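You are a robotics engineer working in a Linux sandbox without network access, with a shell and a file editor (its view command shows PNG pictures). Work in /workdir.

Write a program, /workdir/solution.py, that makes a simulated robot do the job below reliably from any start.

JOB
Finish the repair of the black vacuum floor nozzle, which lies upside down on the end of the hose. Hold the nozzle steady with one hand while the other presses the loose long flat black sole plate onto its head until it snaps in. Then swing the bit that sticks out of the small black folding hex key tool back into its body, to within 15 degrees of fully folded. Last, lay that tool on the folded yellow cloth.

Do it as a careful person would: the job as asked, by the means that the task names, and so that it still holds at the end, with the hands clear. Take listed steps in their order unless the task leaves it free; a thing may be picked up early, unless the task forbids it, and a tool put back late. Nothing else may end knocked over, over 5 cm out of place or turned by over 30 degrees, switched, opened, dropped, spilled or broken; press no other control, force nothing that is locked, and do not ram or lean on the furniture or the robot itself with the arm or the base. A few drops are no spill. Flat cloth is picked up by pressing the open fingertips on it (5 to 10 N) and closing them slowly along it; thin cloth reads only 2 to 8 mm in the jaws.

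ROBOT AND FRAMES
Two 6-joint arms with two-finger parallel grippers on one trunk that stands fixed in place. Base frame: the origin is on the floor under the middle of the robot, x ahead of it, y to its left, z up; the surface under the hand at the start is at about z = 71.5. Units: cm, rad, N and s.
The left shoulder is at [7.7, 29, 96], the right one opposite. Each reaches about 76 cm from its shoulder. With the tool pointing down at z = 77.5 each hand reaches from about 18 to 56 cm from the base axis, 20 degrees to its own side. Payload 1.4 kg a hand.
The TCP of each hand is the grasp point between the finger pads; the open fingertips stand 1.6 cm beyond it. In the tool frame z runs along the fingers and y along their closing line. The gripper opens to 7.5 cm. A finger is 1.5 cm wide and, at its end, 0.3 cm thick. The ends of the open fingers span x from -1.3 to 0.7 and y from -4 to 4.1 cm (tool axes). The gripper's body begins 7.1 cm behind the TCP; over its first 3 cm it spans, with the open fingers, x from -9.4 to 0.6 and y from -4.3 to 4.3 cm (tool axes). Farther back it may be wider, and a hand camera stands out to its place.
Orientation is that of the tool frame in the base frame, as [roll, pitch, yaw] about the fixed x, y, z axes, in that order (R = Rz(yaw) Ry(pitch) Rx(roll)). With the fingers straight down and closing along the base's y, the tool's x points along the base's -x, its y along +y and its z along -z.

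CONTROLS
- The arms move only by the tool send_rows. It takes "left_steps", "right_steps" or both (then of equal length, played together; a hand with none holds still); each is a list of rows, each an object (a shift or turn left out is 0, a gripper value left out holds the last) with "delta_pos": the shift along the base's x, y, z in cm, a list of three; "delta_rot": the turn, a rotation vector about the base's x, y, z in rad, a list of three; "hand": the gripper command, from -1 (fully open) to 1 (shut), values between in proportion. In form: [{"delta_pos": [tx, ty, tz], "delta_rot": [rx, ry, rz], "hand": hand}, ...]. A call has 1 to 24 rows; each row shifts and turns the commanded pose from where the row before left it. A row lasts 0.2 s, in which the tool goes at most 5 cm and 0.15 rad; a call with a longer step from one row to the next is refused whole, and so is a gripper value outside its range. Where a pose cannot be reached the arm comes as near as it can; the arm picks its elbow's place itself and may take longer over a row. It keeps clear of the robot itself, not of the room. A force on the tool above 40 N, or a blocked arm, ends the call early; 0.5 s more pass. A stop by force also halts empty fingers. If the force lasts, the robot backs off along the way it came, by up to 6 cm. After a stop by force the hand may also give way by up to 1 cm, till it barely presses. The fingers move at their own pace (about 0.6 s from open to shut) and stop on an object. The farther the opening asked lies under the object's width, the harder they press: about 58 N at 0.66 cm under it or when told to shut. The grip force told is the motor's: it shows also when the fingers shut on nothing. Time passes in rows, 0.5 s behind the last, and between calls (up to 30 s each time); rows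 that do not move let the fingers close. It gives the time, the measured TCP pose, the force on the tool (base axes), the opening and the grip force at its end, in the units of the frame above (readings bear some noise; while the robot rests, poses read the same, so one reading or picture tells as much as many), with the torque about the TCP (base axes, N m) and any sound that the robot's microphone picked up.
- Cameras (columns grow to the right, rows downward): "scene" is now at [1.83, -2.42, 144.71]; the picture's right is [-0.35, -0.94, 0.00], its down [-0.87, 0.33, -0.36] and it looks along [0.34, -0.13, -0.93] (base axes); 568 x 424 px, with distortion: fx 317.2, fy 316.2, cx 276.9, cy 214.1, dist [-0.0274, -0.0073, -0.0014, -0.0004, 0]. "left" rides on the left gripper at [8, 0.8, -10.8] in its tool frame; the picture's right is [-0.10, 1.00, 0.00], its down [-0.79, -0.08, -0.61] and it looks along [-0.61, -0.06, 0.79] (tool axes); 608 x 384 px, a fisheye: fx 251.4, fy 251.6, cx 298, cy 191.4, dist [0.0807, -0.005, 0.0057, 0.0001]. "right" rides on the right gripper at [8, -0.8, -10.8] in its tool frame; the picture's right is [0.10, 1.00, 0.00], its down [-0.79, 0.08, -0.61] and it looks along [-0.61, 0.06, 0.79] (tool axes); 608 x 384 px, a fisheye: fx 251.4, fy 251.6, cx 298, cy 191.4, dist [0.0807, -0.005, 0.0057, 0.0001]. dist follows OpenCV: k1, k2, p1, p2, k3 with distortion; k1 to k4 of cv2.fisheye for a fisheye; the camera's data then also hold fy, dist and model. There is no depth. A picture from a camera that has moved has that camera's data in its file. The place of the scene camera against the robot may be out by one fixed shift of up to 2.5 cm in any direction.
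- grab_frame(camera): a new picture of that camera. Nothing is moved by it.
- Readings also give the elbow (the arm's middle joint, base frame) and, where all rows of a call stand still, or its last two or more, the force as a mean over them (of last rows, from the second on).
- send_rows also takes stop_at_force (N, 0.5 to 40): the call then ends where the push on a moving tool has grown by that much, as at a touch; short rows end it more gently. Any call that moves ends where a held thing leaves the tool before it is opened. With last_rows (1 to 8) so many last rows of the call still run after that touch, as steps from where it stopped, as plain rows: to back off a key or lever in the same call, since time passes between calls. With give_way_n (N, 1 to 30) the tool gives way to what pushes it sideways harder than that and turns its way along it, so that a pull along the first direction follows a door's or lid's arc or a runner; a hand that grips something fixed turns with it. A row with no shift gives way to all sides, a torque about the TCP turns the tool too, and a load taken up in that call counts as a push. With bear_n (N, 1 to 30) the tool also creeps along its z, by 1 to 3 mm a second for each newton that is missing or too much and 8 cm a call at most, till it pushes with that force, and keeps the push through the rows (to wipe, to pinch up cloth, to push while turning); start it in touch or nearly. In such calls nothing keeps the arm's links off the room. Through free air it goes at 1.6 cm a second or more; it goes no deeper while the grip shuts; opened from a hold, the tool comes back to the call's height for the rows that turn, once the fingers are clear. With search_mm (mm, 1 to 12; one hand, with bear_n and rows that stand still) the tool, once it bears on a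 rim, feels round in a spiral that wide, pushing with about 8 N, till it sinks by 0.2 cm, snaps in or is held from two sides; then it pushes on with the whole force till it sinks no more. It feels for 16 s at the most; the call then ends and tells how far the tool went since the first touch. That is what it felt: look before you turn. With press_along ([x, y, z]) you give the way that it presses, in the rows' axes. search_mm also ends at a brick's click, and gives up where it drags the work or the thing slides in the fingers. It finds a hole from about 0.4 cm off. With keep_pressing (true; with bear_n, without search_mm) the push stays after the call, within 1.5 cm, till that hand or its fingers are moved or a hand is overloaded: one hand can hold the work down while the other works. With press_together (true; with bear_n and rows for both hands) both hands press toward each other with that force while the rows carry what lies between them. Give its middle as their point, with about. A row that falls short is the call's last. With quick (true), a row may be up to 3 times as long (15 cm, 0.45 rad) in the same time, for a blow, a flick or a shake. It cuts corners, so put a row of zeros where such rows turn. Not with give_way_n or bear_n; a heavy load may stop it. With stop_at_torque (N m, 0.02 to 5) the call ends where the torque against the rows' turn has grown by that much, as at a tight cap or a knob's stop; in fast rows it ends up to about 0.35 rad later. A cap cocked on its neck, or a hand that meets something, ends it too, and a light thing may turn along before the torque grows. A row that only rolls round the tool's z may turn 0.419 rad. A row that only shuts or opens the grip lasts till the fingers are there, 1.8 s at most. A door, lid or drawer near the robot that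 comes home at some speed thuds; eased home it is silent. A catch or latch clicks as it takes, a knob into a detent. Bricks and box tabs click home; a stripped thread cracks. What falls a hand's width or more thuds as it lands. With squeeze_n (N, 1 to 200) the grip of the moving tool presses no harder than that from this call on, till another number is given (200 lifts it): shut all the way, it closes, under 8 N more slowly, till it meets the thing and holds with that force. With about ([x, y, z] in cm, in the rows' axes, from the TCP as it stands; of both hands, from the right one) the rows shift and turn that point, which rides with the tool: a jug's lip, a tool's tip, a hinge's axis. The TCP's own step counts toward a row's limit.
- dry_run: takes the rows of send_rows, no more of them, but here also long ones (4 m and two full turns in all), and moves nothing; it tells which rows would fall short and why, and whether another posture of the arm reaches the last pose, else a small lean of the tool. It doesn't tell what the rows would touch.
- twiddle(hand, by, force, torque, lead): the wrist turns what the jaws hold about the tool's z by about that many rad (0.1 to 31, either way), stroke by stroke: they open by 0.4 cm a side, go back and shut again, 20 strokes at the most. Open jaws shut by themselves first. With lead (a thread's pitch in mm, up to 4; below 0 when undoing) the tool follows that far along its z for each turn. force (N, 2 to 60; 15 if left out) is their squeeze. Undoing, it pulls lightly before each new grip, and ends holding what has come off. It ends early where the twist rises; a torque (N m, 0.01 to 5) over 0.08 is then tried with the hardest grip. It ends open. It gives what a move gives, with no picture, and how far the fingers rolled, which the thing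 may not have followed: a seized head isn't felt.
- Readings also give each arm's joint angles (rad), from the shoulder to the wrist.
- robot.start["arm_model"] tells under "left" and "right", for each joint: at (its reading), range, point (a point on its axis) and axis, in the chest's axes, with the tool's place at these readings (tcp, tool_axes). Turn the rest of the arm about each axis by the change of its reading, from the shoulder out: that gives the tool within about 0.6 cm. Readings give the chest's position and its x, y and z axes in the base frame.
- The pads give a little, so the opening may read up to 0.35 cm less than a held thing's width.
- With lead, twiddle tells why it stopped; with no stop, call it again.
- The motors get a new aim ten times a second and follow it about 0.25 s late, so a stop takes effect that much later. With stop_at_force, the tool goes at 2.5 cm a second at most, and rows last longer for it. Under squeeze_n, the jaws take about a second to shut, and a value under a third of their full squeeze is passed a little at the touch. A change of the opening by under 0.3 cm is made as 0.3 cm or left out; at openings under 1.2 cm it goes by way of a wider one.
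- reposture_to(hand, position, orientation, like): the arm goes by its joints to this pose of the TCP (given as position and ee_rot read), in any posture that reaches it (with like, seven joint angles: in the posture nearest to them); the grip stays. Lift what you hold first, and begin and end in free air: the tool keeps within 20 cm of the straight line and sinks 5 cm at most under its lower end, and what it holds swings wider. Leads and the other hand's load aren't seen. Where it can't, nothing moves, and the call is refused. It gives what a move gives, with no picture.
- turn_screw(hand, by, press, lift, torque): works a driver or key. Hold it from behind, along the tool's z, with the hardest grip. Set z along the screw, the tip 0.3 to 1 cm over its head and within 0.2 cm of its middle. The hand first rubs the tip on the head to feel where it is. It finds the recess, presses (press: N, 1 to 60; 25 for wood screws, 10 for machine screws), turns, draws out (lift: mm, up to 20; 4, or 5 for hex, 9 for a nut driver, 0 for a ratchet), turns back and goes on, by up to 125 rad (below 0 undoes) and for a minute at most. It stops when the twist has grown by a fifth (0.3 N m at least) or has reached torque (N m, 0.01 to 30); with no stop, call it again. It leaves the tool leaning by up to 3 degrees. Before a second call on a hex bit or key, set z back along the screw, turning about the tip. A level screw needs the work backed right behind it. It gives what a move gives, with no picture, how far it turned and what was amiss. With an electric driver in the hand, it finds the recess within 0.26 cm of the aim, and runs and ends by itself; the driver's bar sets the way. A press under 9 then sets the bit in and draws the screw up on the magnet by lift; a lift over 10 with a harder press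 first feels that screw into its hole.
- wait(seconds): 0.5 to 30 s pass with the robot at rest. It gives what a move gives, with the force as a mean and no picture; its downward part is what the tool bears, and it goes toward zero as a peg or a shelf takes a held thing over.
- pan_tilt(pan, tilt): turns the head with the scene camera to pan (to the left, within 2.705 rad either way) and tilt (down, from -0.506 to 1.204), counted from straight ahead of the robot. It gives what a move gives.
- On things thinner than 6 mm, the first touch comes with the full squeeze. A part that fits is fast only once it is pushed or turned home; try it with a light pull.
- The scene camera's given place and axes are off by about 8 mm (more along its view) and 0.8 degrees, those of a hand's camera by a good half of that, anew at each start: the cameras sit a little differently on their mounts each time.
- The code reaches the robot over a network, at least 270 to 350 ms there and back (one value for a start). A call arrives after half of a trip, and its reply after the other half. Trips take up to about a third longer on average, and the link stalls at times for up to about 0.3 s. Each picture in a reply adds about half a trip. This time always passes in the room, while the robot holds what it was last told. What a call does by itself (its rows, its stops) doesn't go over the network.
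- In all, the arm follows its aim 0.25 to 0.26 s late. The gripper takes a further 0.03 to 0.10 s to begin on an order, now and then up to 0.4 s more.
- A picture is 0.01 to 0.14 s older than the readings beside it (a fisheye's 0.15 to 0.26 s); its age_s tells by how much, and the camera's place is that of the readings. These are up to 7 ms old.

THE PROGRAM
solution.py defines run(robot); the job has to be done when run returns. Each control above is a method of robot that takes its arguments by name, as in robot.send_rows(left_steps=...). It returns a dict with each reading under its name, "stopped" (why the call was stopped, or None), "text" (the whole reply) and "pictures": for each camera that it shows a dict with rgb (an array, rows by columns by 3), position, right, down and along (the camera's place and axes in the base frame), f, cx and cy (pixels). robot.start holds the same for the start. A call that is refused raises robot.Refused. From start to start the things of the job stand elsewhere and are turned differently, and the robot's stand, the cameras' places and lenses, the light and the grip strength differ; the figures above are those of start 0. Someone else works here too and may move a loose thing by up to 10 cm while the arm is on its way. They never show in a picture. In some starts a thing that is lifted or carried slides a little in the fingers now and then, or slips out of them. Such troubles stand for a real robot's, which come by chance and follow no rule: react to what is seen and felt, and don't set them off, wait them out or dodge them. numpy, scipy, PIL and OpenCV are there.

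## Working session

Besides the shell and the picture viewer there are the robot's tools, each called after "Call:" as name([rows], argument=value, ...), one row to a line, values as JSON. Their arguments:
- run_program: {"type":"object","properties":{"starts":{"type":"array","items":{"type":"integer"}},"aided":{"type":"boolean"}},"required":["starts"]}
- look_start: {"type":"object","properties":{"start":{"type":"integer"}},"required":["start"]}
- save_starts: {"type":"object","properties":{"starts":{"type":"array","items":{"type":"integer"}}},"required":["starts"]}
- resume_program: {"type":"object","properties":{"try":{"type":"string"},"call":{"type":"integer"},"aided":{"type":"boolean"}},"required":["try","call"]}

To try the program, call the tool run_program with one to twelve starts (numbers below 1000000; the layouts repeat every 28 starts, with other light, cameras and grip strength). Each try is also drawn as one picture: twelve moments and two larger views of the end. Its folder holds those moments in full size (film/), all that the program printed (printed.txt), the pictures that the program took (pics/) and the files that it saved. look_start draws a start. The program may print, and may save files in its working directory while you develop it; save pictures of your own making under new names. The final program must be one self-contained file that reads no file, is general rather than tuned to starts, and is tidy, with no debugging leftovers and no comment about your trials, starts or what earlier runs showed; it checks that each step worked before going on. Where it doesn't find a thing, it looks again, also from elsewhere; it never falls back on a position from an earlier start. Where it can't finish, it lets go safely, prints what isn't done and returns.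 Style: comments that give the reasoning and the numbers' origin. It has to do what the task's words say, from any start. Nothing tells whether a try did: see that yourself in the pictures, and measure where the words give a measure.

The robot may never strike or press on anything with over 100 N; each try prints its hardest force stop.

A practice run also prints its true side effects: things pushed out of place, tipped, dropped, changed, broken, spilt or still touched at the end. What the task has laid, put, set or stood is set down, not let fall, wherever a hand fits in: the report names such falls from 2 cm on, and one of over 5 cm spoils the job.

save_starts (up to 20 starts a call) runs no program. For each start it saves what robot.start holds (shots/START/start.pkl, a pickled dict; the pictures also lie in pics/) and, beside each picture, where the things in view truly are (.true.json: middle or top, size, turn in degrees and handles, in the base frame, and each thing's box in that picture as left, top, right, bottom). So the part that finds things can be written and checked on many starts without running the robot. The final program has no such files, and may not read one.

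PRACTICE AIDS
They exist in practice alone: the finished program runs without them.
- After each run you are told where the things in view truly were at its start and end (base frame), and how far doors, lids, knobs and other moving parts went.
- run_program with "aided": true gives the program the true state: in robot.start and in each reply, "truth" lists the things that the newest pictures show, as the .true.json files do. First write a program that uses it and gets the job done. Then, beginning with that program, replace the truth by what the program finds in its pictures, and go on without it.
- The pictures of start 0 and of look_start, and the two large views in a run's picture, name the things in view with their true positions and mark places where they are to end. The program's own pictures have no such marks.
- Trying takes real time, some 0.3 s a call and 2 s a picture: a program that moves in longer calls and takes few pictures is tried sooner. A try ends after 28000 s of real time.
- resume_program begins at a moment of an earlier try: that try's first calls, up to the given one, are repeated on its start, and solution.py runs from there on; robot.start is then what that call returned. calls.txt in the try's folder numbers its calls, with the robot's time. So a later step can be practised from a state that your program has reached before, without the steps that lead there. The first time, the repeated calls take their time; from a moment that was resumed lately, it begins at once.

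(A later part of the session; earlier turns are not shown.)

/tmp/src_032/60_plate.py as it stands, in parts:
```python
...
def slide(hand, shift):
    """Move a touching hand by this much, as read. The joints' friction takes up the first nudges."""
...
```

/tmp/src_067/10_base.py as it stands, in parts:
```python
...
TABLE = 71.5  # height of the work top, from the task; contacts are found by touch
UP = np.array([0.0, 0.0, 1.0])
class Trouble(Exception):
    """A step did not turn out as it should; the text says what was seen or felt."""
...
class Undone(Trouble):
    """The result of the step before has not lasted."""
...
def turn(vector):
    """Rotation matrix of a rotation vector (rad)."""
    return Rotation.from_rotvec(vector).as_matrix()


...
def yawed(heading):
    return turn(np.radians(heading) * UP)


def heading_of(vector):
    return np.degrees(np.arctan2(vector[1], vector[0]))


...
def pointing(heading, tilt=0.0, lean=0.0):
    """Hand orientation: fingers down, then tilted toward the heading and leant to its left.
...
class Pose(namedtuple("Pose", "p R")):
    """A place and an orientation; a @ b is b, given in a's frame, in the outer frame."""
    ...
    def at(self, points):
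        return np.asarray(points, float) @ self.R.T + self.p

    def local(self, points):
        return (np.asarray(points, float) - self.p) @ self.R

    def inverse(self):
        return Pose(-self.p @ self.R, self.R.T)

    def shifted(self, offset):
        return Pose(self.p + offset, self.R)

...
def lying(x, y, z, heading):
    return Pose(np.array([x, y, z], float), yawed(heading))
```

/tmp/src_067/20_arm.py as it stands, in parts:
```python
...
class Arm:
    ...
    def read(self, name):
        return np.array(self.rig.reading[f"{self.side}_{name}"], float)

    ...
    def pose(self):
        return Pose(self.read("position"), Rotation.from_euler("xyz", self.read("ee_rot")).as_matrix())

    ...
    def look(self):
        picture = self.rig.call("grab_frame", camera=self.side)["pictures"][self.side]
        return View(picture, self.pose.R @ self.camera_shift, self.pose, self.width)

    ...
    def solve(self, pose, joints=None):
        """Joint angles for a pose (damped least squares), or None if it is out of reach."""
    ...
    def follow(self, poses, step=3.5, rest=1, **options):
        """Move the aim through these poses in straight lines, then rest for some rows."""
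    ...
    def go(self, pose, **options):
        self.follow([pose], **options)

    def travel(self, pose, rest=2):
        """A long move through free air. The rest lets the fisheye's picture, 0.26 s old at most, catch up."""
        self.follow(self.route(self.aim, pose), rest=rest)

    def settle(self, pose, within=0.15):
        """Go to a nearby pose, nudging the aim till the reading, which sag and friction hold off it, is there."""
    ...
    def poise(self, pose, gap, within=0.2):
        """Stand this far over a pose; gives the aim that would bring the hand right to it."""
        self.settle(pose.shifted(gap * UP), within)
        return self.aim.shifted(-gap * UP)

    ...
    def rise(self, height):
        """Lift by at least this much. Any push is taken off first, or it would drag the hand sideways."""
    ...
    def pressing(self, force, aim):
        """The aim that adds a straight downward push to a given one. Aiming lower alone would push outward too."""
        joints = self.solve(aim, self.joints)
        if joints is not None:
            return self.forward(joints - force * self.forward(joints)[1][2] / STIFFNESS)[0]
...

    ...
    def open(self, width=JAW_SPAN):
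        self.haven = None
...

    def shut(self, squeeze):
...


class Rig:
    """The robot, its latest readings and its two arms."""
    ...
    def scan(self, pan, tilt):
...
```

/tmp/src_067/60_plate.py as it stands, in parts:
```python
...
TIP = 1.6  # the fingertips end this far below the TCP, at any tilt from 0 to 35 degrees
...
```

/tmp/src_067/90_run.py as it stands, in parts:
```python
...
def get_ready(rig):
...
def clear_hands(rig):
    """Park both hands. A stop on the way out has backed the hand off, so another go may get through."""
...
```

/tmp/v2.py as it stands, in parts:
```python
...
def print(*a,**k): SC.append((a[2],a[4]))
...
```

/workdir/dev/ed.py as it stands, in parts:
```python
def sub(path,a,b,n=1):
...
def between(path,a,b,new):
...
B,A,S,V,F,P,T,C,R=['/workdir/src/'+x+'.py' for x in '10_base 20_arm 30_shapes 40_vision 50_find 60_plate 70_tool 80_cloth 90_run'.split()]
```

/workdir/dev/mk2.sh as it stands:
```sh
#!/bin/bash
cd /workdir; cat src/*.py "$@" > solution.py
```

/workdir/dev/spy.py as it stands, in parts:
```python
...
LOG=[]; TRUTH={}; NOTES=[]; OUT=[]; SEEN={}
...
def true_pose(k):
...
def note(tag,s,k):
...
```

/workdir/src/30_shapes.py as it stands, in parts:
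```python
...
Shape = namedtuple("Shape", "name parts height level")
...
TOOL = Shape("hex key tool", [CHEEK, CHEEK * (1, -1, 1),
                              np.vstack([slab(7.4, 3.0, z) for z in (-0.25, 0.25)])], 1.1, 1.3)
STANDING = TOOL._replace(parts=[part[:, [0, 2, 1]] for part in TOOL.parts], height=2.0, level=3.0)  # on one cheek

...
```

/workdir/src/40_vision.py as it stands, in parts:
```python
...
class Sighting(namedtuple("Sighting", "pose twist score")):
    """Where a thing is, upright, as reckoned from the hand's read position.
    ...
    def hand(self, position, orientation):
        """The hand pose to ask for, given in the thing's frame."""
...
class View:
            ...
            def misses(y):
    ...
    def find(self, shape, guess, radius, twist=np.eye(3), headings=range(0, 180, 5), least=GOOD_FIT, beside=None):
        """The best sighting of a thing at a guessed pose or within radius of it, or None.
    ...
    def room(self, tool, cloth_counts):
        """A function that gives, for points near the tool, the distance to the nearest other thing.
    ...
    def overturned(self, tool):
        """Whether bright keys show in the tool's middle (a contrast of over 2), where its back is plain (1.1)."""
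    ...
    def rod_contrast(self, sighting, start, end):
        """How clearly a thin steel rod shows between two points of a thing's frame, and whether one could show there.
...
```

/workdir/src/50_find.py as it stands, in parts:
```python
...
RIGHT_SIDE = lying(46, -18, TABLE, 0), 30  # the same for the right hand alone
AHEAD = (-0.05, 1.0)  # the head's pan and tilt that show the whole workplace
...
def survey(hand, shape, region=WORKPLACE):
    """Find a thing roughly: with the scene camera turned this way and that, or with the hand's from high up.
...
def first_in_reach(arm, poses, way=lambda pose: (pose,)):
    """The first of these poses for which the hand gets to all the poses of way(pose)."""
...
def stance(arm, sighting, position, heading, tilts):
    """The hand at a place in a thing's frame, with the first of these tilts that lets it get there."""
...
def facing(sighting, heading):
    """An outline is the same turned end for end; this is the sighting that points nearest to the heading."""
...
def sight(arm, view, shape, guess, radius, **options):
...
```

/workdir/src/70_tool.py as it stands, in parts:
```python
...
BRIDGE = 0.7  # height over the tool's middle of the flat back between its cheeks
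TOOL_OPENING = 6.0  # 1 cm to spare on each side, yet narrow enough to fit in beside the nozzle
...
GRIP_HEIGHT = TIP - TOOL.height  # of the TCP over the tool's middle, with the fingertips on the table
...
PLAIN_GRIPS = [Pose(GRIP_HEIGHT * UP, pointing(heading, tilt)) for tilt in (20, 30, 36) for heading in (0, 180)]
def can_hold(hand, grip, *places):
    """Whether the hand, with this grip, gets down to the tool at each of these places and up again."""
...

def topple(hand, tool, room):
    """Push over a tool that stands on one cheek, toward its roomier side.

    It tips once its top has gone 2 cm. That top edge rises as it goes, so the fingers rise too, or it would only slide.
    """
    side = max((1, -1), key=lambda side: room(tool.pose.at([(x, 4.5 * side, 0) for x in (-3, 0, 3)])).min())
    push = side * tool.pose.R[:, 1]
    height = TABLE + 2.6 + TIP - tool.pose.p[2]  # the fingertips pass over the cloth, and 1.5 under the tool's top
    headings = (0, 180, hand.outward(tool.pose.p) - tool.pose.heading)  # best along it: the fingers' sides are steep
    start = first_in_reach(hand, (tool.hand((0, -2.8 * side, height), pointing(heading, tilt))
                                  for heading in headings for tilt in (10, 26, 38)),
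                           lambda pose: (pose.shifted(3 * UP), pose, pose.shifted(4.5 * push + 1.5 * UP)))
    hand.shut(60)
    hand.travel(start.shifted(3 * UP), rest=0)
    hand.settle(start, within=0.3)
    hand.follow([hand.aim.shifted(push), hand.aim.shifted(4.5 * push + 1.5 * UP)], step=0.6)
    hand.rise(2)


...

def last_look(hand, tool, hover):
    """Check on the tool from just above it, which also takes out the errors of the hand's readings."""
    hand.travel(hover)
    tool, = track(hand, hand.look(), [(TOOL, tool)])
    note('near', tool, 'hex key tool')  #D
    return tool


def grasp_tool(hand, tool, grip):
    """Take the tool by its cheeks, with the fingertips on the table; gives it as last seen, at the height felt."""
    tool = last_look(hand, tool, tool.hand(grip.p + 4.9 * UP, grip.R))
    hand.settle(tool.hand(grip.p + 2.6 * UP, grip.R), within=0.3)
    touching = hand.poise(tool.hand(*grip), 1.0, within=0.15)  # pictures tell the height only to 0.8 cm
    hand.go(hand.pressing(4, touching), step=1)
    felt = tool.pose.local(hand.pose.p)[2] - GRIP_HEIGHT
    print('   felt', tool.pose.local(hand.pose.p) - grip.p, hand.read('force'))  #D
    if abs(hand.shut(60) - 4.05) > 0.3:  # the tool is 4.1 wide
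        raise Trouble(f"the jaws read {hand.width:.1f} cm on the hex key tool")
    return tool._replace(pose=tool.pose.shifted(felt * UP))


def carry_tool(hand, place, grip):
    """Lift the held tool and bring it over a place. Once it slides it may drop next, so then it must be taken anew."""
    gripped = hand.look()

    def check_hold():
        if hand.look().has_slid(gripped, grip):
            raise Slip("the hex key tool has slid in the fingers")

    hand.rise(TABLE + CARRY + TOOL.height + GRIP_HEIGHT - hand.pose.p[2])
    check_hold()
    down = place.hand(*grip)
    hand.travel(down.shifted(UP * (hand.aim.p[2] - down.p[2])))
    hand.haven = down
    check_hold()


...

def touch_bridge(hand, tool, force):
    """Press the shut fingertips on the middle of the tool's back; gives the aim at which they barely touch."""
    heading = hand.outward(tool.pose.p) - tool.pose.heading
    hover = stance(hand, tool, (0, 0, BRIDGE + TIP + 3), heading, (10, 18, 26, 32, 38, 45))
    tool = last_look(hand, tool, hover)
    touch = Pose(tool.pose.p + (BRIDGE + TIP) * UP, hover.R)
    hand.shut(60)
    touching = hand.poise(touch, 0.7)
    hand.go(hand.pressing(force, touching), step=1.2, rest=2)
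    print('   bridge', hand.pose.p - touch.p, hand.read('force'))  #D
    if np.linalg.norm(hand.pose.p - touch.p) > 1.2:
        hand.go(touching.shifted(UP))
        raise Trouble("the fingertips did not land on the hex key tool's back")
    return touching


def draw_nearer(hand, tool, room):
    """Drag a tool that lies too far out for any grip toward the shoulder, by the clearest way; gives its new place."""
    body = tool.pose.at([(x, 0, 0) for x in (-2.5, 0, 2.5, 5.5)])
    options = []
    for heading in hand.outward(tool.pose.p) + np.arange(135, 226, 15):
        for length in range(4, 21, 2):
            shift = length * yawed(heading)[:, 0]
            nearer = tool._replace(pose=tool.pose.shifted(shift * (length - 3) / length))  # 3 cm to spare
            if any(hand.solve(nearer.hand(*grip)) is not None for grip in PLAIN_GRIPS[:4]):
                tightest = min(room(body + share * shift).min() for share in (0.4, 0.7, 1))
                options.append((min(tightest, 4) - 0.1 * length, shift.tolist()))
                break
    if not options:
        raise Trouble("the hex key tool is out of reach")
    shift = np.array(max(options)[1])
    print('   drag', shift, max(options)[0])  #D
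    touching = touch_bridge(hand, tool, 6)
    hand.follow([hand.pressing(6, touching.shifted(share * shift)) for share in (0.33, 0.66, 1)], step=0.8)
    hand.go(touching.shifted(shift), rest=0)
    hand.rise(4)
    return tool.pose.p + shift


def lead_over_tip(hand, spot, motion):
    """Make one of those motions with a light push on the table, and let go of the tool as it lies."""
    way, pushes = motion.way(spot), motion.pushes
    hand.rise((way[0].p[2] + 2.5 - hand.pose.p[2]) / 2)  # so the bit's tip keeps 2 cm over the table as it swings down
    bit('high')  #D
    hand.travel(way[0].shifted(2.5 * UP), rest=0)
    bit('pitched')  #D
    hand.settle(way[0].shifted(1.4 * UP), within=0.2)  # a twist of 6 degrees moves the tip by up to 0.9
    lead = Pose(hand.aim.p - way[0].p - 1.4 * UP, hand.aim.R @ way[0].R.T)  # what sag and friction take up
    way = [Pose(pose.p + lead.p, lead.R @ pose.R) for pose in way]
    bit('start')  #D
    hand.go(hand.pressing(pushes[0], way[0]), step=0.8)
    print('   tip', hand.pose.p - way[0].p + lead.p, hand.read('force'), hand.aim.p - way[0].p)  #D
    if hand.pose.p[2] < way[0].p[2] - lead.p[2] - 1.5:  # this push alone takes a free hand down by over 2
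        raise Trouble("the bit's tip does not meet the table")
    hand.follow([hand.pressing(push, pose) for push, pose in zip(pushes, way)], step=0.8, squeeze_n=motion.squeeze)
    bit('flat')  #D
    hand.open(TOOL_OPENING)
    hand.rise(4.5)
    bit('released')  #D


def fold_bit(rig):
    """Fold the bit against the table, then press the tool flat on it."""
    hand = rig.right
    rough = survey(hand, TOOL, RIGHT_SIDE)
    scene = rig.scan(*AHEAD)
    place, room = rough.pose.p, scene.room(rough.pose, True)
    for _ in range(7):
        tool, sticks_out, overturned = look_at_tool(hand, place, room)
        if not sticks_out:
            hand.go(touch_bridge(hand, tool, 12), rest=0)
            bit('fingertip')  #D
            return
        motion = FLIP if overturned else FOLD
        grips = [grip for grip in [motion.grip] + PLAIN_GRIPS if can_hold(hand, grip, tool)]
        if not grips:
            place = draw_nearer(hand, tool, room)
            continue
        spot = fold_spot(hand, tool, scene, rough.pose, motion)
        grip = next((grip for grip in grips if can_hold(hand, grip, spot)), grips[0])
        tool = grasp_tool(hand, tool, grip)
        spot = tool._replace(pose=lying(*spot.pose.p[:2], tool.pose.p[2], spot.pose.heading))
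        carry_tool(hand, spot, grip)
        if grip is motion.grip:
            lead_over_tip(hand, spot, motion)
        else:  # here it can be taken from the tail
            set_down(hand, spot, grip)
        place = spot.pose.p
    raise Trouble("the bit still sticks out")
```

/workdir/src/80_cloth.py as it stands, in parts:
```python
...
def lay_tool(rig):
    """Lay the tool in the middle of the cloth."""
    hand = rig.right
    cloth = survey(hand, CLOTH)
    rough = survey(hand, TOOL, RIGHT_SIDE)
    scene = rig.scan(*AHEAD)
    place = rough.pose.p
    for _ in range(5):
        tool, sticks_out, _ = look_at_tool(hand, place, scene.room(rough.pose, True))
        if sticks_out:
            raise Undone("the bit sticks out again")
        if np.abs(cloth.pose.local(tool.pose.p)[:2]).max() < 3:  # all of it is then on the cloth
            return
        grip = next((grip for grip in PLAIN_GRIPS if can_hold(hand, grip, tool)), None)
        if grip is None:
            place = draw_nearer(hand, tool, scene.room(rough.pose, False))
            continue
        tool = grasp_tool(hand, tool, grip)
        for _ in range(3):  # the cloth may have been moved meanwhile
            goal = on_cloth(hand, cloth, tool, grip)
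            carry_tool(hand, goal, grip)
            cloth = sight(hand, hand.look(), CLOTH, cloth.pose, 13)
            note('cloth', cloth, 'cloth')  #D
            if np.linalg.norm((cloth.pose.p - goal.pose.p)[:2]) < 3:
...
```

```bash
cd /workdir; cp -r src /tmp/src_071; grep -h -E "jaws read|off its goal" runs/06[0-7]*/printed.txt | sort | uniq -c; cat > /tmp/e.py <<'E'
exec(open('/workdir/dev/ed.py').read())
between(S,"STANDING = ","\nCLOTH",'''

def rolled_tool(roll):
    parts = [part @ turn([np.radians(roll), 0, 0]).T for part in TOOL.parts]
    height = -np.vstack(parts)[:, 2].min()
    return Shape(TOOL.name, parts, height, 1.4 * height)


# After a slip it may stand on one cheek, or lean with one cheek on the cloth's edge. With each shape goes
# the share of its outline that must fit: the hose and a tool lying flat reach up to 0.73 of the leaning ones.
STANDING = rolled_tool(90)
ASKEW = [(rolled_tool(35), 0.78), (rolled_tool(-35), 0.78), (STANDING, 0.55)]
''')
between(T,"def topple(","def last_look(",'''def topple(hand, shape, tool, room):
    """Push a tool that stands or leans toward its roomier side, so that it falls flat.

    A standing one tips once its top has gone 2 cm. That edge rises as it goes, so the fingers do too, or it would slide.
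    """
    side = max((1, -1), key=lambda side: room(tool.pose.at([(x, 4.5 * side, 0) for x in (-3, 0, 3)])).min())
    push = side * tool.pose.R[:, 1]
    back = np.vstack(shape.parts)[:, 1].max() + 1.8  # half a finger's width, and 1 cm to spare
    height = TABLE + 2.6 + TIP - tool.pose.p[2]  # the fingertips pass over the cloth, and 1.5 under the tool's top
    headings = (0, 180, hand.outward(tool.pose.p) - tool.pose.heading)  # best along it: the fingers' sides are steep
    start = first_in_reach(hand, (tool.hand((0, -back * side, height), pointing(heading, tilt))
                                  for heading in headings for tilt in (10, 26, 38)),
                           lambda pose: (pose.shifted(3 * UP), pose, pose.shifted(4.5 * push + 1.5 * UP)))
    hand.shut(60)
    hand.travel(start.shifted(3 * UP), rest=0)
    hand.settle(start, within=0.3)
    hand.follow([hand.aim.shifted(push), hand.aim.shifted(4.5 * push + 1.5 * UP)], step=0.6)
    hand.rise(2)


def check_lies_flat(hand, view, guess, room):
    """If an outline of the tool askew fits better than the flat one, push the tool over."""
    flat = view.find(TOOL, guess, 13, hand.twist)
    if flat and flat.score > 0.65:  # one that is askew fits it up to 0.6
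        return
    for shape, least in ASKEW:
        askew = view.find(shape, guess, 13, hand.twist, least=max(least, flat.score if flat else 0))
        if askew:
            note('askew %.1f' % shape.height, askew, 'hex key tool')  #D
            topple(hand, shape, askew, room)
            raise Undone("the hex key tool did not lie flat")  # the knocks may have eased the bit out


def look_at_tool(hand, guess, room):
    """Sight the tool from above, x along the bit; gives it, whether the bit sticks out and whether it is overturned.

    Where the bit is faint, or the fingers or a dark thing could hide it, it looks again from another side.
    """
    hand.open(TOOL_OPENING)
    for swing in (0, 0, -40, 40):
        outward = Sighting(lying(*guess, hand.outward(guess) + swing), hand.twist, 0)
        aside = (0, 4, -4)[hand.rig.misses[TOOL.name] % 3]  # after a miss, another viewpoint
        hand.travel(stance(hand, outward, (-2, aside, 10), 0, (20, 30, 40, 50)))
        view = hand.look()
        check_lies_flat(hand, view, outward.pose, room)
        tool = sight(hand, view, TOOL, outward.pose, 13)
        guess = tool.pose.p
        contrasts, visible = zip(*(view.rod_contrast(tool, (4.5 * end, 0, 0), (6.8 * end, 0, 0)) for end in (1, -1)))
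        sticks_out = max(contrasts) > 0.14  # bare wood gives under 0.1, the bit 0.2 (where it mirrors the wood) to 1
        note('tool', tool, 'hex key tool'); print('   bit', np.array(contrasts), visible, view.overturned(tool))  #D
        if max(contrasts) > 0.2 or max(contrasts) < 0.1 and all(visible):
            break
    return facing(tool, tool.pose.heading + 180 * np.argmax(contrasts)), sticks_out, view.overturned(tool)


''')
# move the drag helpers ahead of grasp_tool
s=open(T).read()
i=s.index("def touch_bridge("); j=s.index("def lead_over_tip(")
s=s[:i]+s[j:]
open(T,'w').write(s)
between(T,"def grasp_tool(","def carry_tool(",'''def touch_bridge(hand, tool, force):
    """Press the shut fingertips on the middle of the tool's back; gives the aim at which they barely touch."""
    heading = hand.outward(tool.pose.p) - tool.pose.heading
    hover = stance(hand, tool, (0, 0, BRIDGE + TIP + 3), heading, (10, 18, 26, 32, 38, 45))
    tool = last_look(hand, tool, hover)
    touch = Pose(tool.pose.p + (BRIDGE + TIP) * UP, hover.R)
    hand.shut(60)
    touching = hand.poise(touch, 0.7)
    hand.go(hand.pressing(force, touching), step=1.2, rest=2)
    print('   bridge', hand.pose.p - touch.p, hand.read('force'))  #D
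    if np.linalg.norm(hand.pose.p - touch.p) > 1.2:
        hand.go(touching.shifted(UP))
        raise Trouble("the fingertips did not land on the hex key tool's back")
    return touching


def drag_clear(hand, tool, room):
    """Drag a tool that lies too far out for any grip, or against something, by the clearest way; gives its new place."""
    body = tool.pose.at([(x, 0, 0) for x in (-2.5, 0, 2.5, 5.5)])
    options = []
    for heading in hand.outward(tool.pose.p) + np.arange(0, 360, 15):
        for length in range(4, 21, 2):
            shift = length * yawed(heading)[:, 0]
            nearer = tool._replace(pose=tool.pose.shifted(shift * (length - 3) / length))  # 3 cm to spare
            if any(hand.solve(nearer.hand(*grip)) is not None for grip in PLAIN_GRIPS[:4]):
                tightest = min(room(body + share * shift).min() for share in (0.4, 0.7, 1))
                options.append((min(tightest, 4) - 0.1 * length, shift.tolist()))
                break
    if not options:
        raise Trouble("the hex key tool is out of reach")
    shift = np.array(max(options)[1])
    print('   drag', shift, max(options)[0])  #D
    touching = touch_bridge(hand, tool, 6)
    hand.follow([hand.pressing(6, touching.shifted(share * shift)) for share in (0.33, 0.66, 1)], step=0.8)
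    hand.go(touching.shifted(shift), rest=0)
    hand.rise(4)
    return tool.pose.p + shift


def grasp_tool(hand, tool, grip, room):
    """Take the tool by its cheeks, with the fingertips on the table; gives it as last seen, at the height felt."""
    tool = last_look(hand, tool, tool.hand(grip.p + 4.9 * UP, grip.R))
    try:
        hand.settle(tool.hand(grip.p + 2.6 * UP, grip.R), within=0.3)
        touching = hand.poise(tool.hand(*grip), 1.0, within=0.15)  # pictures tell the height only to 0.8 cm
        hand.go(hand.pressing(4, touching), step=1)
        felt = tool.pose.local(hand.pose.p)[2] - GRIP_HEIGHT
        print('   felt', tool.pose.local(hand.pose.p) - grip.p, hand.read('force'))  #D
        if abs(hand.shut(60) - 4.05) > 0.3:  # the tool is 4.1 wide
            raise Trouble(f"the jaws read {hand.width:.1f} cm on the hex key tool")
    except Trouble:  # a finger may have landed on something beside it, which the next go would meet again
        hand.open(TOOL_OPENING)
        hand.rise(3)
        drag_clear(hand, tool, room)
        raise
    return tool._replace(pose=tool.pose.shifted(felt * UP))


''')
sub(T,"place = draw_nearer(hand, tool, room)","place = drag_clear(hand, tool, room)")
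sub(T,"tool = grasp_tool(hand, tool, grip)\n","tool = grasp_tool(hand, tool, grip, room)\n")
sub(C,'''    scene = rig.scan(*AHEAD)
    place = rough.pose.p
''','''    place, room = rough.pose.p, rig.scan(*AHEAD).room(rough.pose, True)
''')
sub(C,"look_at_tool(hand, place, scene.room(rough.pose, True))","look_at_tool(hand, place, room)")
sub(C,"draw_nearer(hand, tool, scene.room(rough.pose, False))","drag_clear(hand, tool, room)")
sub(C,"grasp_tool(hand, tool, grip)","grasp_tool(hand, tool, grip, room)")
E
python3 /tmp/e.py; grep -n "draw_nearer\|grasp_tool\|STANDING" src/*.py; sed -n 38,56p src/30_shapes.py
```

```text
      1 snapping the sole plate in: the left hand is held 0.8 cm off its goal
src/30_shapes.py:55:STANDING = rolled_tool(90)
src/30_shapes.py:56:ASKEW = [(rolled_tool(35), 0.78), (rolled_tool(-35), 0.78), (STANDING, 0.55)]
src/50_find.py:71:            found = rest.find(TOOL, *region, least=0.6) or rest.find(STANDING, *region, least=0.75)
src/70_tool.py:120:def grasp_tool(hand, tool, grip, room):
src/70_tool.py:271:        tool = grasp_tool(hand, tool, grip, room)
src/80_cloth.py:29:        tool = grasp_tool(hand, tool, grip, room)
COVERED_HEAD = HEAD._replace(parts=HEAD.parts + PLATE.parts)

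# The hex key tool: two cheeks, tallest in the middle, and the folded keys between; the bit leaves toward +x.
CHEEK = np.array([(x, y, z) for x, half in ((-4.02, 0.75), (-1.4, 1.02), (1.4, 1.02), (4.02, 0.75))
                  for y in (1.45, 1.95) for z in (-half, half)])
TOOL = Shape("hex key tool", [CHEEK, CHEEK * (1, -1, 1),
                              np.vstack([slab(7.4, 3.0, z) for z in (-0.25, 0.25)])], 1.1, 1.3)


def rolled_tool(roll):
    parts = [part @ turn([np.radians(roll), 0, 0]).T for part in TOOL.parts]
    height = -np.vstack(parts)[:, 2].min()
    return Shape(TOOL.name, parts, height, 1.4 * height)


# After a slip it may stand on one cheek, or lean with one cheek on the cloth's edge. With each shape goes
# the share of its outline that must fit: the hose and a tool lying flat reach up to 0.73 of the leaning ones.
STANDING = rolled_tool(90)
ASKEW = [(rolled_tool(35), 0.78), (rolled_tool(-35), 0.78), (STANDING, 0.55)]
```

```bash
cd /workdir; cat > dev/r11.py <<'E'

def dev_run(robot):
    """drop the folded tool near the cloth's edge several times, and recover each time"""
    global lay_tool
    rng=np.random.default_rng(int(abs(robot.start['left_position'][0])*1000+abs(robot.start['right_position'][1])*37)+SEED)
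    rig=Rig(robot); clear_hands(rig); get_ready(rig); clear_hands(rig)
    def steps(todo,done):
        troubles=[]
        while done<len(todo) and len(troubles)<7:
            try: todo[done](rig); done+=1
            except Trouble as t:
                print('TROUBLE',t); troubles.append(str(t)[:48]); done=max(0,done-isinstance(t,Undone))
            clear_hands(rig)
        return troubles
    steps([fold_bit],0); hand=rig.right; ax=None
    for cycle in range(CYCLES):
        try:
            rough=survey(hand,TOOL,RIGHT_SIDE); room=rig.scan(*AHEAD).room(rough.pose,True)
            tool,_,_=look_at_tool(hand,rough.pose.p,room)
            grip=next(g for g in PLAIN_GRIPS if can_hold(hand,g,tool)); tool=grasp_tool(hand,tool,grip,room)
            c=true_pose('cloth')
            if ax is None: ax=max((c.R@yawed(a)[:,0] for a in (0,90,180,270)),key=lambda a:a@(hand.pose.p-c.p))
            err=(hand.pose.p-true_pose('hex key tool').p)*(1,1,0)
            for _ in range(30):
                off=rng.uniform(-0.7,3.0); skew=rng.choice([0,0,8,-8,20,-20,40,-40,90]); al=rng.uniform(-4,4)
                p=c.p+(7.5+off)*ax+al*np.cross(UP,ax)+err
                goal=facing(tool._replace(pose=lying(*p[:2],tool.pose.p[2],heading_of(ax)+90+skew)),(hand.pose@grip.inverse()).heading+rng.uniform(-60,60))
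                if hand.solve(goal.hand(*grip)) is not None and can_hold(hand,grip,goal): break
            carry_tool(hand,goal,grip); hand.open(6.5); hand.rise(3); hand.look()
        except Trouble as t:
            builtins.print('drop failed',t)
        x=TRUTH['folding hex key tool']; l=true_pose('cloth').local(x['centre'])
        txt='drop at call %d: off %.1f skew %d tilt %d z %.1f'%(len(LOG)-1,np.abs(l[:2]).max()-7.5,skew,x['tilt'],x['centre'][2]); print(txt)
        clear_hands(rig)
        tr=steps([fold_bit,lay_tool],1); rig.scan(*AHEAD)
        x=TRUTH['folding hex key tool']; l=true_pose('cloth').local(x['centre'])
        builtins.print(txt,'->',l.round(1),x['tilt'],'bit',TRUTH['fold-out cross-head bit']['now'],tr)
CYCLES=4; SEED=0
E
dev/mk2.sh dev/spy.py dev/r11.py; python3 -c "import solution; print(solution.ASKEW[0][0].height, solution.STANDING.height)"
```

```text
1.9540091360593115 1.9500000000000002
```

Call:
run_program(starts=[71007,71002,71015,71016,71019], aided=true)

```text
start 71007: the program ran to its end; ended at 491 s after 329 calls; force stops 0; side effects: none; picture: runs/072_start71007/film.png
truly, at the start (base frame, cm): vacuum floor nozzle middle [45.2, 2.1, 73.5], turned 105.0 degrees; nozzle head middle [53.7, 6.5, 72.8], turned to 0.0 degrees (shut -14.0, open 14.0); folding hex key tool middle [55.0, -11.9, 72.6], turned -49.0 degrees; folded cleaning cloth middle [39.6, -24.0, 72.5], turned -135.0 degrees; vacuum hose handle middle [30.8, -9.4, 73.4], turned 105.0 degrees; far nozzle wheel middle [51.4, -0.5, 74.4], turned to 0.0 degrees (shut 0.0, open 360.0); near nozzle wheel middle [46.4, 6.9, 74.4], turned to 0.0 degrees (shut 0.0, open 360.0); steel parts dish middle [44.2, -40.7, 72.3], turned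 -131.0 degrees
truly, at the end (base frame, cm): vacuum floor nozzle middle [45.2, 2.1, 73.5], turned 105.0 degrees; nozzle head middle [53.7, 6.5, 72.8], turned to 0.0 degrees (shut -14.0, open 14.0); folding hex key tool middle [39.2, -24.4, 74.6], turned -77.0 degrees; folded cleaning cloth middle [37.6, -27.0, 72.5], turned -135.0 degrees; six millimetre hex key middle [37.3, -25.5, 74.6], turned to 2.2 degrees (shut 0.0, open 180.0); five millimetre hex key middle [37.1, -24.6, 74.6], turned to 1.3 degrees (shut 0.0, open 180.0); steel parts dish middle [44.2, -40.7, 72.3], turned -131.0 degrees; four millimetre hex key middle [37.0, -24.0, 74.6], turned to 2.7 degrees (shut 0.0, open 180.0); vacuum hose handle middle [30.8, -9.4, 73.4], turned 105.0 degrees
truly, parts that move: nozzle head turns from -14 (shut) to 14 (open) degrees: 0 at the start, 0 to 0 on the way, 0 at the end; far nozzle wheel turns from 0 (shut) to 360 (open) degrees: 0 at the start, 0 to 0 on the way, 0 at the end; near nozzle wheel turns from 0 (shut) to 360 (open) degrees: 0 at the start, 0 to 0 on the way, 0 at the end; fold-out cross-head bit turns from 0 (shut) to 180 (open) degrees: 178 at the start, 6.6 to 179.4 on the way, 6.9 at the end; six millimetre hex key turns from 0 (shut) to 180 (open) degrees: 0 at the start, 0 to 2.2 on the way, 2.2 at the end; five millimetre hex key turns from 0 (shut) to 180 (open) degrees: 0 at the start, 0 to 1.3 on the way, 1.3 at the end; four millimetre hex key turns from 0 (shut) to 180 (open) degrees: 0 at the start, 0 to 2.7 on the way, 2.7 at the end; two millimetre hex key turns from 0 (shut) to 180 (open) degrees: 0 at the start, 0 to 5.7 on the way, 5.7 at the end
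drop at call 103: off 2.8 skew 8 tilt 1 z 72.6 -> [-3.   0.7  1.1] 1 bit 11.5 ['the right hand is held 0.9 cm off its goal']
drop at call 195: off 3.0 skew 0 tilt 1 z 72.6 -> [-2.7  0.7  1.1] 1 bit 6.8 []
drop failed the hex key tool has slid in the fingers
drop at call 269: off -5.2 skew 90 tilt 0 z 75.0 -> [-2.9 -0.2  1.1] 1 bit 6.8 []
drop failed the hex key tool has slid in the fingers
drop at call 309: off -5.2 skew 0 tilt 1 z 75.3 -> [-3.  -0.7  1.1] 1 bit 6.9 []

start 71002: the program ran to its end; ended at 881 s after 598 calls; force stops 0; side effects: folding hex key tool was let fall 4 cm into its place; picture: runs/072_start71002/film.png
truly, at the start (base frame, cm): vacuum floor nozzle middle [41.7, -1.5, 73.5], turned 105.0 degrees; nozzle head middle [50.2, 2.9, 72.8], turned to 0.0 degrees (shut -14.0, open 14.0); fold-out cross-head bit middle [53.1, -14.3, 72.5], turned to 178.0 degrees (shut 0.0, open 180.0); folding hex key tool middle [50.6, -18.9, 72.6], turned -26.0 degrees; folded cleaning cloth middle [36.1, -27.6, 72.5], turned -135.0 degrees; vacuum hose handle middle [27.3, -13.0, 73.4], turned 105.0 degrees; six millimetre hex key middle [50.3, -21.1, 72.7], turned to 0.0 degrees (shut 0.0, open 180.0); far nozzle wheel middle [47.9, -4.0, 74.4], turned to 0.0 degrees (shut 0.0, open 360.0); near nozzle wheel middle [42.9, 3.4, 74.4], turned to 0.0 degrees (shut 0.0, open 360.0); steel parts dish middle [40.7, -44.2, 72.3], turned -131.0 degrees; black hand vacuum plug middle [67.5, -32.2, 73.4], turned 110.0 degrees; nozzle sole plate middle [59.5, 11.4, 72.0], turned -135.0 degrees
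truly, at the end (base frame, cm): vacuum floor nozzle middle [41.7, -1.5, 73.5], turned 105.0 degrees; nozzle head middle [50.2, 2.9, 72.8], turned to 0.0 degrees (shut -14.0, open 14.0); folding hex key tool middle [44.5, -24.2, 73.5], turned 72.0 degrees; folded cleaning cloth middle [35.2, -29.1, 72.5], turned -136.0 degrees; steel parts dish middle [40.7, -44.2, 72.3], turned -131.0 degrees; three millimetre hex key middle [42.9, -22.7, 73.2], turned to 4.6 degrees (shut 0.0, open 180.0); vacuum hose handle middle [27.3, -13.0, 73.4], turned 105.0 degrees
truly, parts that move: nozzle head turns from -14 (shut) to 14 (open) degrees: 0 at the start, 0 to 0 on the way, 0 at the end; fold-out cross-head bit turns from 0 (shut) to 180 (open) degrees: 178 at the start, 8.7 to 180 on the way, 13.6 at the end; six millimetre hex key turns from 0 (shut) to 180 (open) degrees: 0 at the start, 0 to 3.7 on the way, 3.7 at the end; far nozzle wheel turns from 0 (shut) to 360 (open) degrees: 0 at the start, 0 to 0 on the way, 0 at the end; near nozzle wheel turns from 0 (shut) to 360 (open) degrees: 0 at the start, 0 to 0 on the way, 0 at the end; five millimetre hex key turns from 0 (shut) to 180 (open) degrees: 0 at the start, 0 to 1.7 on the way, 1.7 at the end; three millimetre hex key turns from 0 (shut) to 180 (open) degrees: 0 at the start, 0 to 4.6 on the way, 4.6 at the end; four millimetre hex key turns from 0 (shut) to 180 (open) degrees: 0 at the start, 0 to 1.7 on the way, 1.7 at the end
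drop at call 114: off 1.4 skew -20 tilt 35 z 73.6 -> [0.4 0.  1.1] 1 bit 8.9 ['the hex key tool did not lie flat', 'the right hand is held 0.9 cm off its goal']
drop at call 282: off -1.6 skew -20 tilt 1 z 74.6 -> [0.4 0.3 1.1] 1 bit 10.2 []
drop at call 353: off 1.6 skew 40 tilt 35 z 73.6 -> [0.1 0.1 1.1] 1 bit 11.7 ['the hex key tool did not lie flat']
drop at call 468: off 1.8 skew 40 tilt 34 z 73.6 -> [-10.1   2.9   0. ] 25 bit 13.6 ['the hex key tool did not lie flat', 'the hex key tool is no longer where the right ha', 'the hex key tool is no longer where the right ha', 'the hex key tool is no longer where the right ha', 'there is no room on the table to fold the bit', 'there is no room on the table to fold the bit', 'there is no room on the table to fold the bit']

start 71015: the program ran to its end; ended at 944 s after 609 calls; force stops 0; side effects: none; picture: runs/072_start71015/film.png
truly, at the start (base frame, cm): vacuum floor nozzle middle [45.2, 2.1, 73.5], turned 105.0 degrees; nozzle head middle [53.7, 6.5, 72.8], turned to 0.0 degrees (shut -14.0, open 14.0); folding hex key tool middle [54.7, -12.9, 72.6], turned -51.0 degrees; folded cleaning cloth middle [39.6, -24.0, 72.5], turned -135.0 degrees; vacuum hose handle middle [30.8, -9.4, 73.4], turned 105.0 degrees; far nozzle wheel middle [51.4, -0.5, 74.4], turned to 0.0 degrees (shut 0.0, open 360.0); near nozzle wheel middle [46.4, 6.9, 74.4], turned to 0.0 degrees (shut 0.0, open 360.0); steel parts dish middle [44.2, -40.7, 72.3], turned -131.0 degrees
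truly, at the end (base frame, cm): vacuum floor nozzle middle [45.2, 2.1, 73.5], turned 105.0 degrees; nozzle head middle [53.7, 6.5, 72.8], turned to 0.0 degrees (shut -14.0, open 14.0); folding hex key tool middle [38.6, -27.1, 74.6], turned -81.0 degrees; folded cleaning cloth middle [37.8, -27.2, 72.5], turned -129.0 degrees; six millimetre hex key middle [36.6, -28.0, 74.6], turned to 1.5 degrees (shut 0.0, open 180.0); five millimetre hex key middle [36.5, -27.2, 74.6], turned to 2.1 degrees (shut 0.0, open 180.0); four millimetre hex key middle [36.4, -26.5, 74.6], turned to 3.6 degrees (shut 0.0, open 180.0); steel parts dish middle [44.2, -40.7, 72.3], turned -131.0 degrees; plastic chip middle [15.2, -22.7, 71.6], turned -165.0 degrees; vacuum hose handle middle [30.8, -9.4, 73.4], turned 105.0 degrees
truly, parts that move: nozzle head turns from -14 (shut) to 14 (open) degrees: 0 at the start, 0 to 0 on the way, 0 at the end; far nozzle wheel turns from 0 (shut) to 360 (open) degrees: 0 at the start, 0 to 0 on the way, 0 at the end; near nozzle wheel turns from 0 (shut) to 360 (open) degrees: 0 at the start, 0 to 0 on the way, 0 at the end; fold-out cross-head bit turns from 0 (shut) to 180 (open) degrees: 178 at the start, 9 to 180 on the way, 11.4 at the end; six millimetre hex key turns from 0 (shut) to 180 (open) degrees: 0 at the start, 0 to 1.5 on the way, 1.5 at the end; five millimetre hex key turns from 0 (shut) to 180 (open) degrees: 0 at the start, 0 to 2.1 on the way, 2.1 at the end; four millimetre hex key turns from 0 (shut) to 180 (open) degrees: 0 at the start, 0 to 3.6 on the way, 3.6 at the end; two millimetre hex key turns from 0 (shut) to 180 (open) degrees: 0 at the start, 0 to 5.6 on the way, 5.6 at the end
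drop at call 108: off 1.0 skew 0 tilt 35 z 73.6 -> [-0.1 -0.1  1.1] 1 bit 11.0 ['the hex key tool did not lie flat']
drop at call 228: off 1.8 skew 40 tilt 32 z 73.5 -> [ 0.1 -0.1  1.1] 1 bit 12.3 ['the hex key tool did not lie flat']
drop at call 342: off 0.9 skew 0 tilt 35 z 73.6 -> [ 0.2 -0.1  1.1] 1 bit 9.2 ['the hex key tool did not lie flat', 'the hex key tool did not lie flat']
drop at call 500: off 1.9 skew 20 tilt 32 z 73.5 -> [-0.6  0.6  1.1] 1 bit 11.4 ['the hex key tool did not lie flat', 'the hex key tool is no longer where the right ha']

start 71016: the program ran to its end; ended at 937 s after 568 calls; force stops 0; side effects: none; picture: runs/072_start71016/film.png
truly, at the start (base frame, cm): vacuum floor nozzle middle [35.5, -1.5, 73.5], turned 150.0 degrees; nozzle head middle [38.4, 7.6, 72.8], turned to 0.0 degrees (shut -14.0, open 14.0); fold-out cross-head bit middle [51.8, -1.5, 72.5], turned to 178.0 degrees (shut 0.0, open 180.0); folding hex key tool middle [51.6, -6.8, 72.6], turned 0.0 degrees; folded cleaning cloth middle [50.0, -24.0, 72.5], turned -90.0 degrees; near nozzle wheel middle [32.9, 2.7, 74.4], turned to 0.0 degrees (shut 0.0, open 360.0); vacuum hose handle middle [33.4, -19.9, 73.4], turned 150.0 degrees; far nozzle wheel middle [41.7, 1.0, 74.4], turned to 0.0 degrees (shut 0.0, open 360.0); nozzle sole plate middle [39.0, 20.1, 72.0], turned -90.0 degrees; hand vacuum dust cup middle [50.4, 25.8, 76.8], turned -95.0 degrees; hand vacuum switch middle [58.9, 25.0, 86.4], turned to -11.0 degrees (shut -11.0, open 11.0); clear-handled screwdriver middle [46.8, 31.1, 72.0], turned -99.0 degrees; fan speed knob middle [53.0, 39.4, 97.5], turned to 0.0 degrees (shut 0.0, open 100.0); silver hand vacuum middle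 [66.7, 24.3, 79.7], turned -95.0 degrees; fan front grille middle [54.5, 45.2, 87.0], turned -91.0 degrees; black-handled paint brush middle [46.0, 43.7, 72.1], turned -89.0 degrees
truly, at the end (base frame, cm): vacuum floor nozzle middle [35.5, -1.5, 73.5], turned 150.0 degrees; nozzle head middle [38.4, 7.6, 72.8], turned to 0.0 degrees (shut -14.0, open 14.0); folding hex key tool middle [50.0, -25.7, 74.6], turned 101.0 degrees; folded cleaning cloth middle [50.7, -25.7, 72.5], turned -81.0 degrees; fan speed knob middle [53.0, 39.4, 97.5], turned to 0.0 degrees (shut 0.0, open 100.0); fan front grille middle [54.5, 45.2, 87.0], turned -91.0 degrees; black dusting brush attachment middle [43.2, 49.9, 73.4], turned -86.0 degrees; clear-handled screwdriver middle [46.8, 31.1, 72.0], turned -99.0 degrees; black-handled paint brush middle [46.0, 43.7, 72.1], turned -89.0 degrees; vacuum hose handle middle [33.4, -19.9, 73.4], turned 150.0 degrees; fan rotor middle [58.7, 45.2, 87.0], turned to -0.0 degrees (shut 0.0, open 360.0); nozzle sole plate middle [39.0, 20.1, 72.0], turned -90.0 degrees; yellow desk fan middle [60.2, 45.1, 86.2], turned -91.0 degrees; hand vacuum dust cup middle [50.4, 25.8, 76.8], turned -95.0 degrees; hand vacuum switch middle [58.9, 25.0, 86.4], turned to -11.0 degrees (shut -11.0, open 11.0); steel parts dish middle [65.0, -32.5, 72.3], turned -86.0 degrees
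truly, parts that move: nozzle head turns from -14 (shut) to 14 (open) degrees: 0 at the start, 0 to 0 on the way, 0 at the end; fold-out cross-head bit turns from 0 (shut) to 180 (open) degrees: 178 at the start, 8.1 to 180 on the way, 12.6 at the end; near nozzle wheel turns from 0 (shut) to 360 (open) degrees: 0 at the start, 0 to 0 on the way, 0 at the end; far nozzle wheel turns from 0 (shut) to 360 (open) degrees: 0 at the start, 0 to 0 on the way, 0 at the end; hand vacuum switch turns from -11 (shut) to 11 (open) degrees: -11 at the start, -11 to -11 on the way, -11 at the end; fan speed knob turns from 0 (shut) to 100 (open) degrees: 0 at the start, 0 to 0 on the way, 0 at the end; fan rotor turns from 0 (shut) to 360 (open) degrees: -0 at the start, -0 to -0 on the way, -0 at the end; four millimetre hex key turns from 0 (shut) to 180 (open) degrees: 0 at the start, 0 to 2.9 on the way, 2.9 at the end
drop at call 103: off 2.7 skew 90 tilt 18 z 73.5 -> [-0.8 -2.2  1.1] 1 bit 12.6 ['the right hand does not see the hex key tool nea', 'the right hand does not see the hex key tool nea', 'the hex key tool is no longer where the right ha']
drop at call 225: off 0.9 skew -20 tilt 35 z 73.6 -> [-11.    0.3  -0.9] 1 bit 8.8 ['the hex key tool did not lie flat', "the fingertips did not land on the hex key tool'", "the fingertips did not land on the hex key tool'", 'the right hand cannot reach [75. -7. 82.]', "the fingertips did not land on the hex key tool'", "the fingertips did not land on the hex key tool'", 'the hex key tool is no longer where the right ha']
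drop at call 433: off 7.3 skew 40 tilt 1 z 72.6 -> [ 0.1 -0.6  1.1] 1 bit 10.9 []
drop at call 514: off -1.4 skew 40 tilt 1 z 74.6 -> [-0.1 -0.7  1.1] 1 bit 12.6 []

start 71019: the program ran to its end; ended at 943 s after 588 calls; force stops 0; side effects: none; picture: runs/072_start71019/film.png
truly, at the start (base frame, cm): vacuum floor nozzle middle [41.7, -1.5, 73.5], turned 105.0 degrees; nozzle head middle [50.2, 2.9, 72.8], turned to 0.0 degrees (shut -14.0, open 14.0); fold-out cross-head bit middle [58.8, -12.8, 72.5], turned to 178.0 degrees (shut 0.0, open 180.0); folding hex key tool middle [54.7, -16.0, 72.6], turned -50.0 degrees; folded cleaning cloth middle [36.1, -27.6, 72.5], turned -135.0 degrees; vacuum hose handle middle [27.3, -13.0, 73.4], turned 105.0 degrees; six millimetre hex key middle [53.5, -17.9, 72.7], turned to 0.0 degrees (shut 0.0, open 180.0); far nozzle wheel middle [47.9, -4.0, 74.4], turned to 0.0 degrees (shut 0.0, open 360.0); steel parts dish middle [40.7, -44.2, 72.3], turned -131.0 degrees; near nozzle wheel middle [42.9, 3.4, 74.4], turned to 0.0 degrees (shut 0.0, open 360.0); black hand vacuum plug middle [67.5, -32.2, 73.4], turned 110.0 degrees
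truly, at the end (base frame, cm): vacuum floor nozzle middle [41.7, -1.5, 73.5], turned 105.0 degrees; nozzle head middle [50.2, 2.9, 72.8], turned to 0.0 degrees (shut -14.0, open 14.0); fold-out cross-head bit middle [31.9, -32.0, 74.6], turned to -0.0 degrees (shut 0.0, open 180.0); folding hex key tool middle [33.2, -31.4, 74.6], turned -74.0 degrees; folded cleaning cloth middle [34.2, -30.2, 72.5], turned -131.0 degrees; three millimetre hex key middle [31.4, -32.9, 74.7], turned to 4.0 degrees (shut 0.0, open 180.0); two millimetre hex key middle [30.9, -31.1, 74.6], turned to -0.0 degrees (shut 0.0, open 180.0); six millimetre hex key middle [35.4, -31.4, 74.5], turned to -0.0 degrees (shut 0.0, open 180.0); five millimetre hex key middle [35.1, -30.6, 74.5], turned to 0.1 degrees (shut 0.0, open 180.0); four millimetre hex key middle [34.9, -30.0, 74.5], turned to 0.2 degrees (shut 0.0, open 180.0); steel parts dish middle [40.7, -44.2, 72.3], turned -131.0 degrees; vacuum hose handle middle [27.3, -13.0, 73.4], turned 105.0 degrees
truly, parts that move: nozzle head turns from -14 (shut) to 14 (open) degrees: 0 at the start, 0 to 0 on the way, 0 at the end; fold-out cross-head bit turns from 0 (shut) to 180 (open) degrees: 178 at the start, -0 to 180 on the way, -0 at the end; six millimetre hex key turns from 0 (shut) to 180 (open) degrees: 0 at the start, 0 to 2.3 on the way, -0 at the end; far nozzle wheel turns from 0 (shut) to 360 (open) degrees: 0 at the start, 0 to 0 on the way, 0 at the end; near nozzle wheel turns from 0 (shut) to 360 (open) degrees: 0 at the start, 0 to 0 on the way, 0 at the end; five millimetre hex key turns from 0 (shut) to 180 (open) degrees: 0 at the start, 0 to 1.6 on the way, 0.1 at the end; four millimetre hex key turns from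 0 (shut) to 180 (open) degrees: 0 at the start, 0 to 2 on the way, 0.2 at the end; two millimetre hex key turns from 0 (shut) to 180 (open) degrees: 0 at the start, 0 to 1.1 on the way, -0 at the end
drop at call 108: off 3.8 skew 8 tilt 1 z 72.6 -> [ 1.5 -0.7  1.1] 1 bit 8.3 []
drop at call 187: off -0.1 skew 0 tilt 35 z 73.6 -> [1.7 0.2 1.1] 1 bit 0.3 ['the hex key tool did not lie flat', 'the hex key tool did not lie flat', 'the hex key tool did not lie flat', 'the hex key tool did not lie flat', 'the right hand is at the end of its reach']
drop at call 406: off 4.0 skew 20 tilt 90 z 73.5 -> [1.6 0.  1.1] 179 bit -0.0 ['the hex key tool did not lie flat', 'the hex key tool did not lie flat', 'the hex key tool did not lie flat']
drop failed the hex key tool is not to be seen
drop at call 550: off -5.9 skew 20 tilt 179 z 74.6 -> [1.6 0.  1.1] 179 bit -0.0 ['the hex key tool is not to be seen']
```

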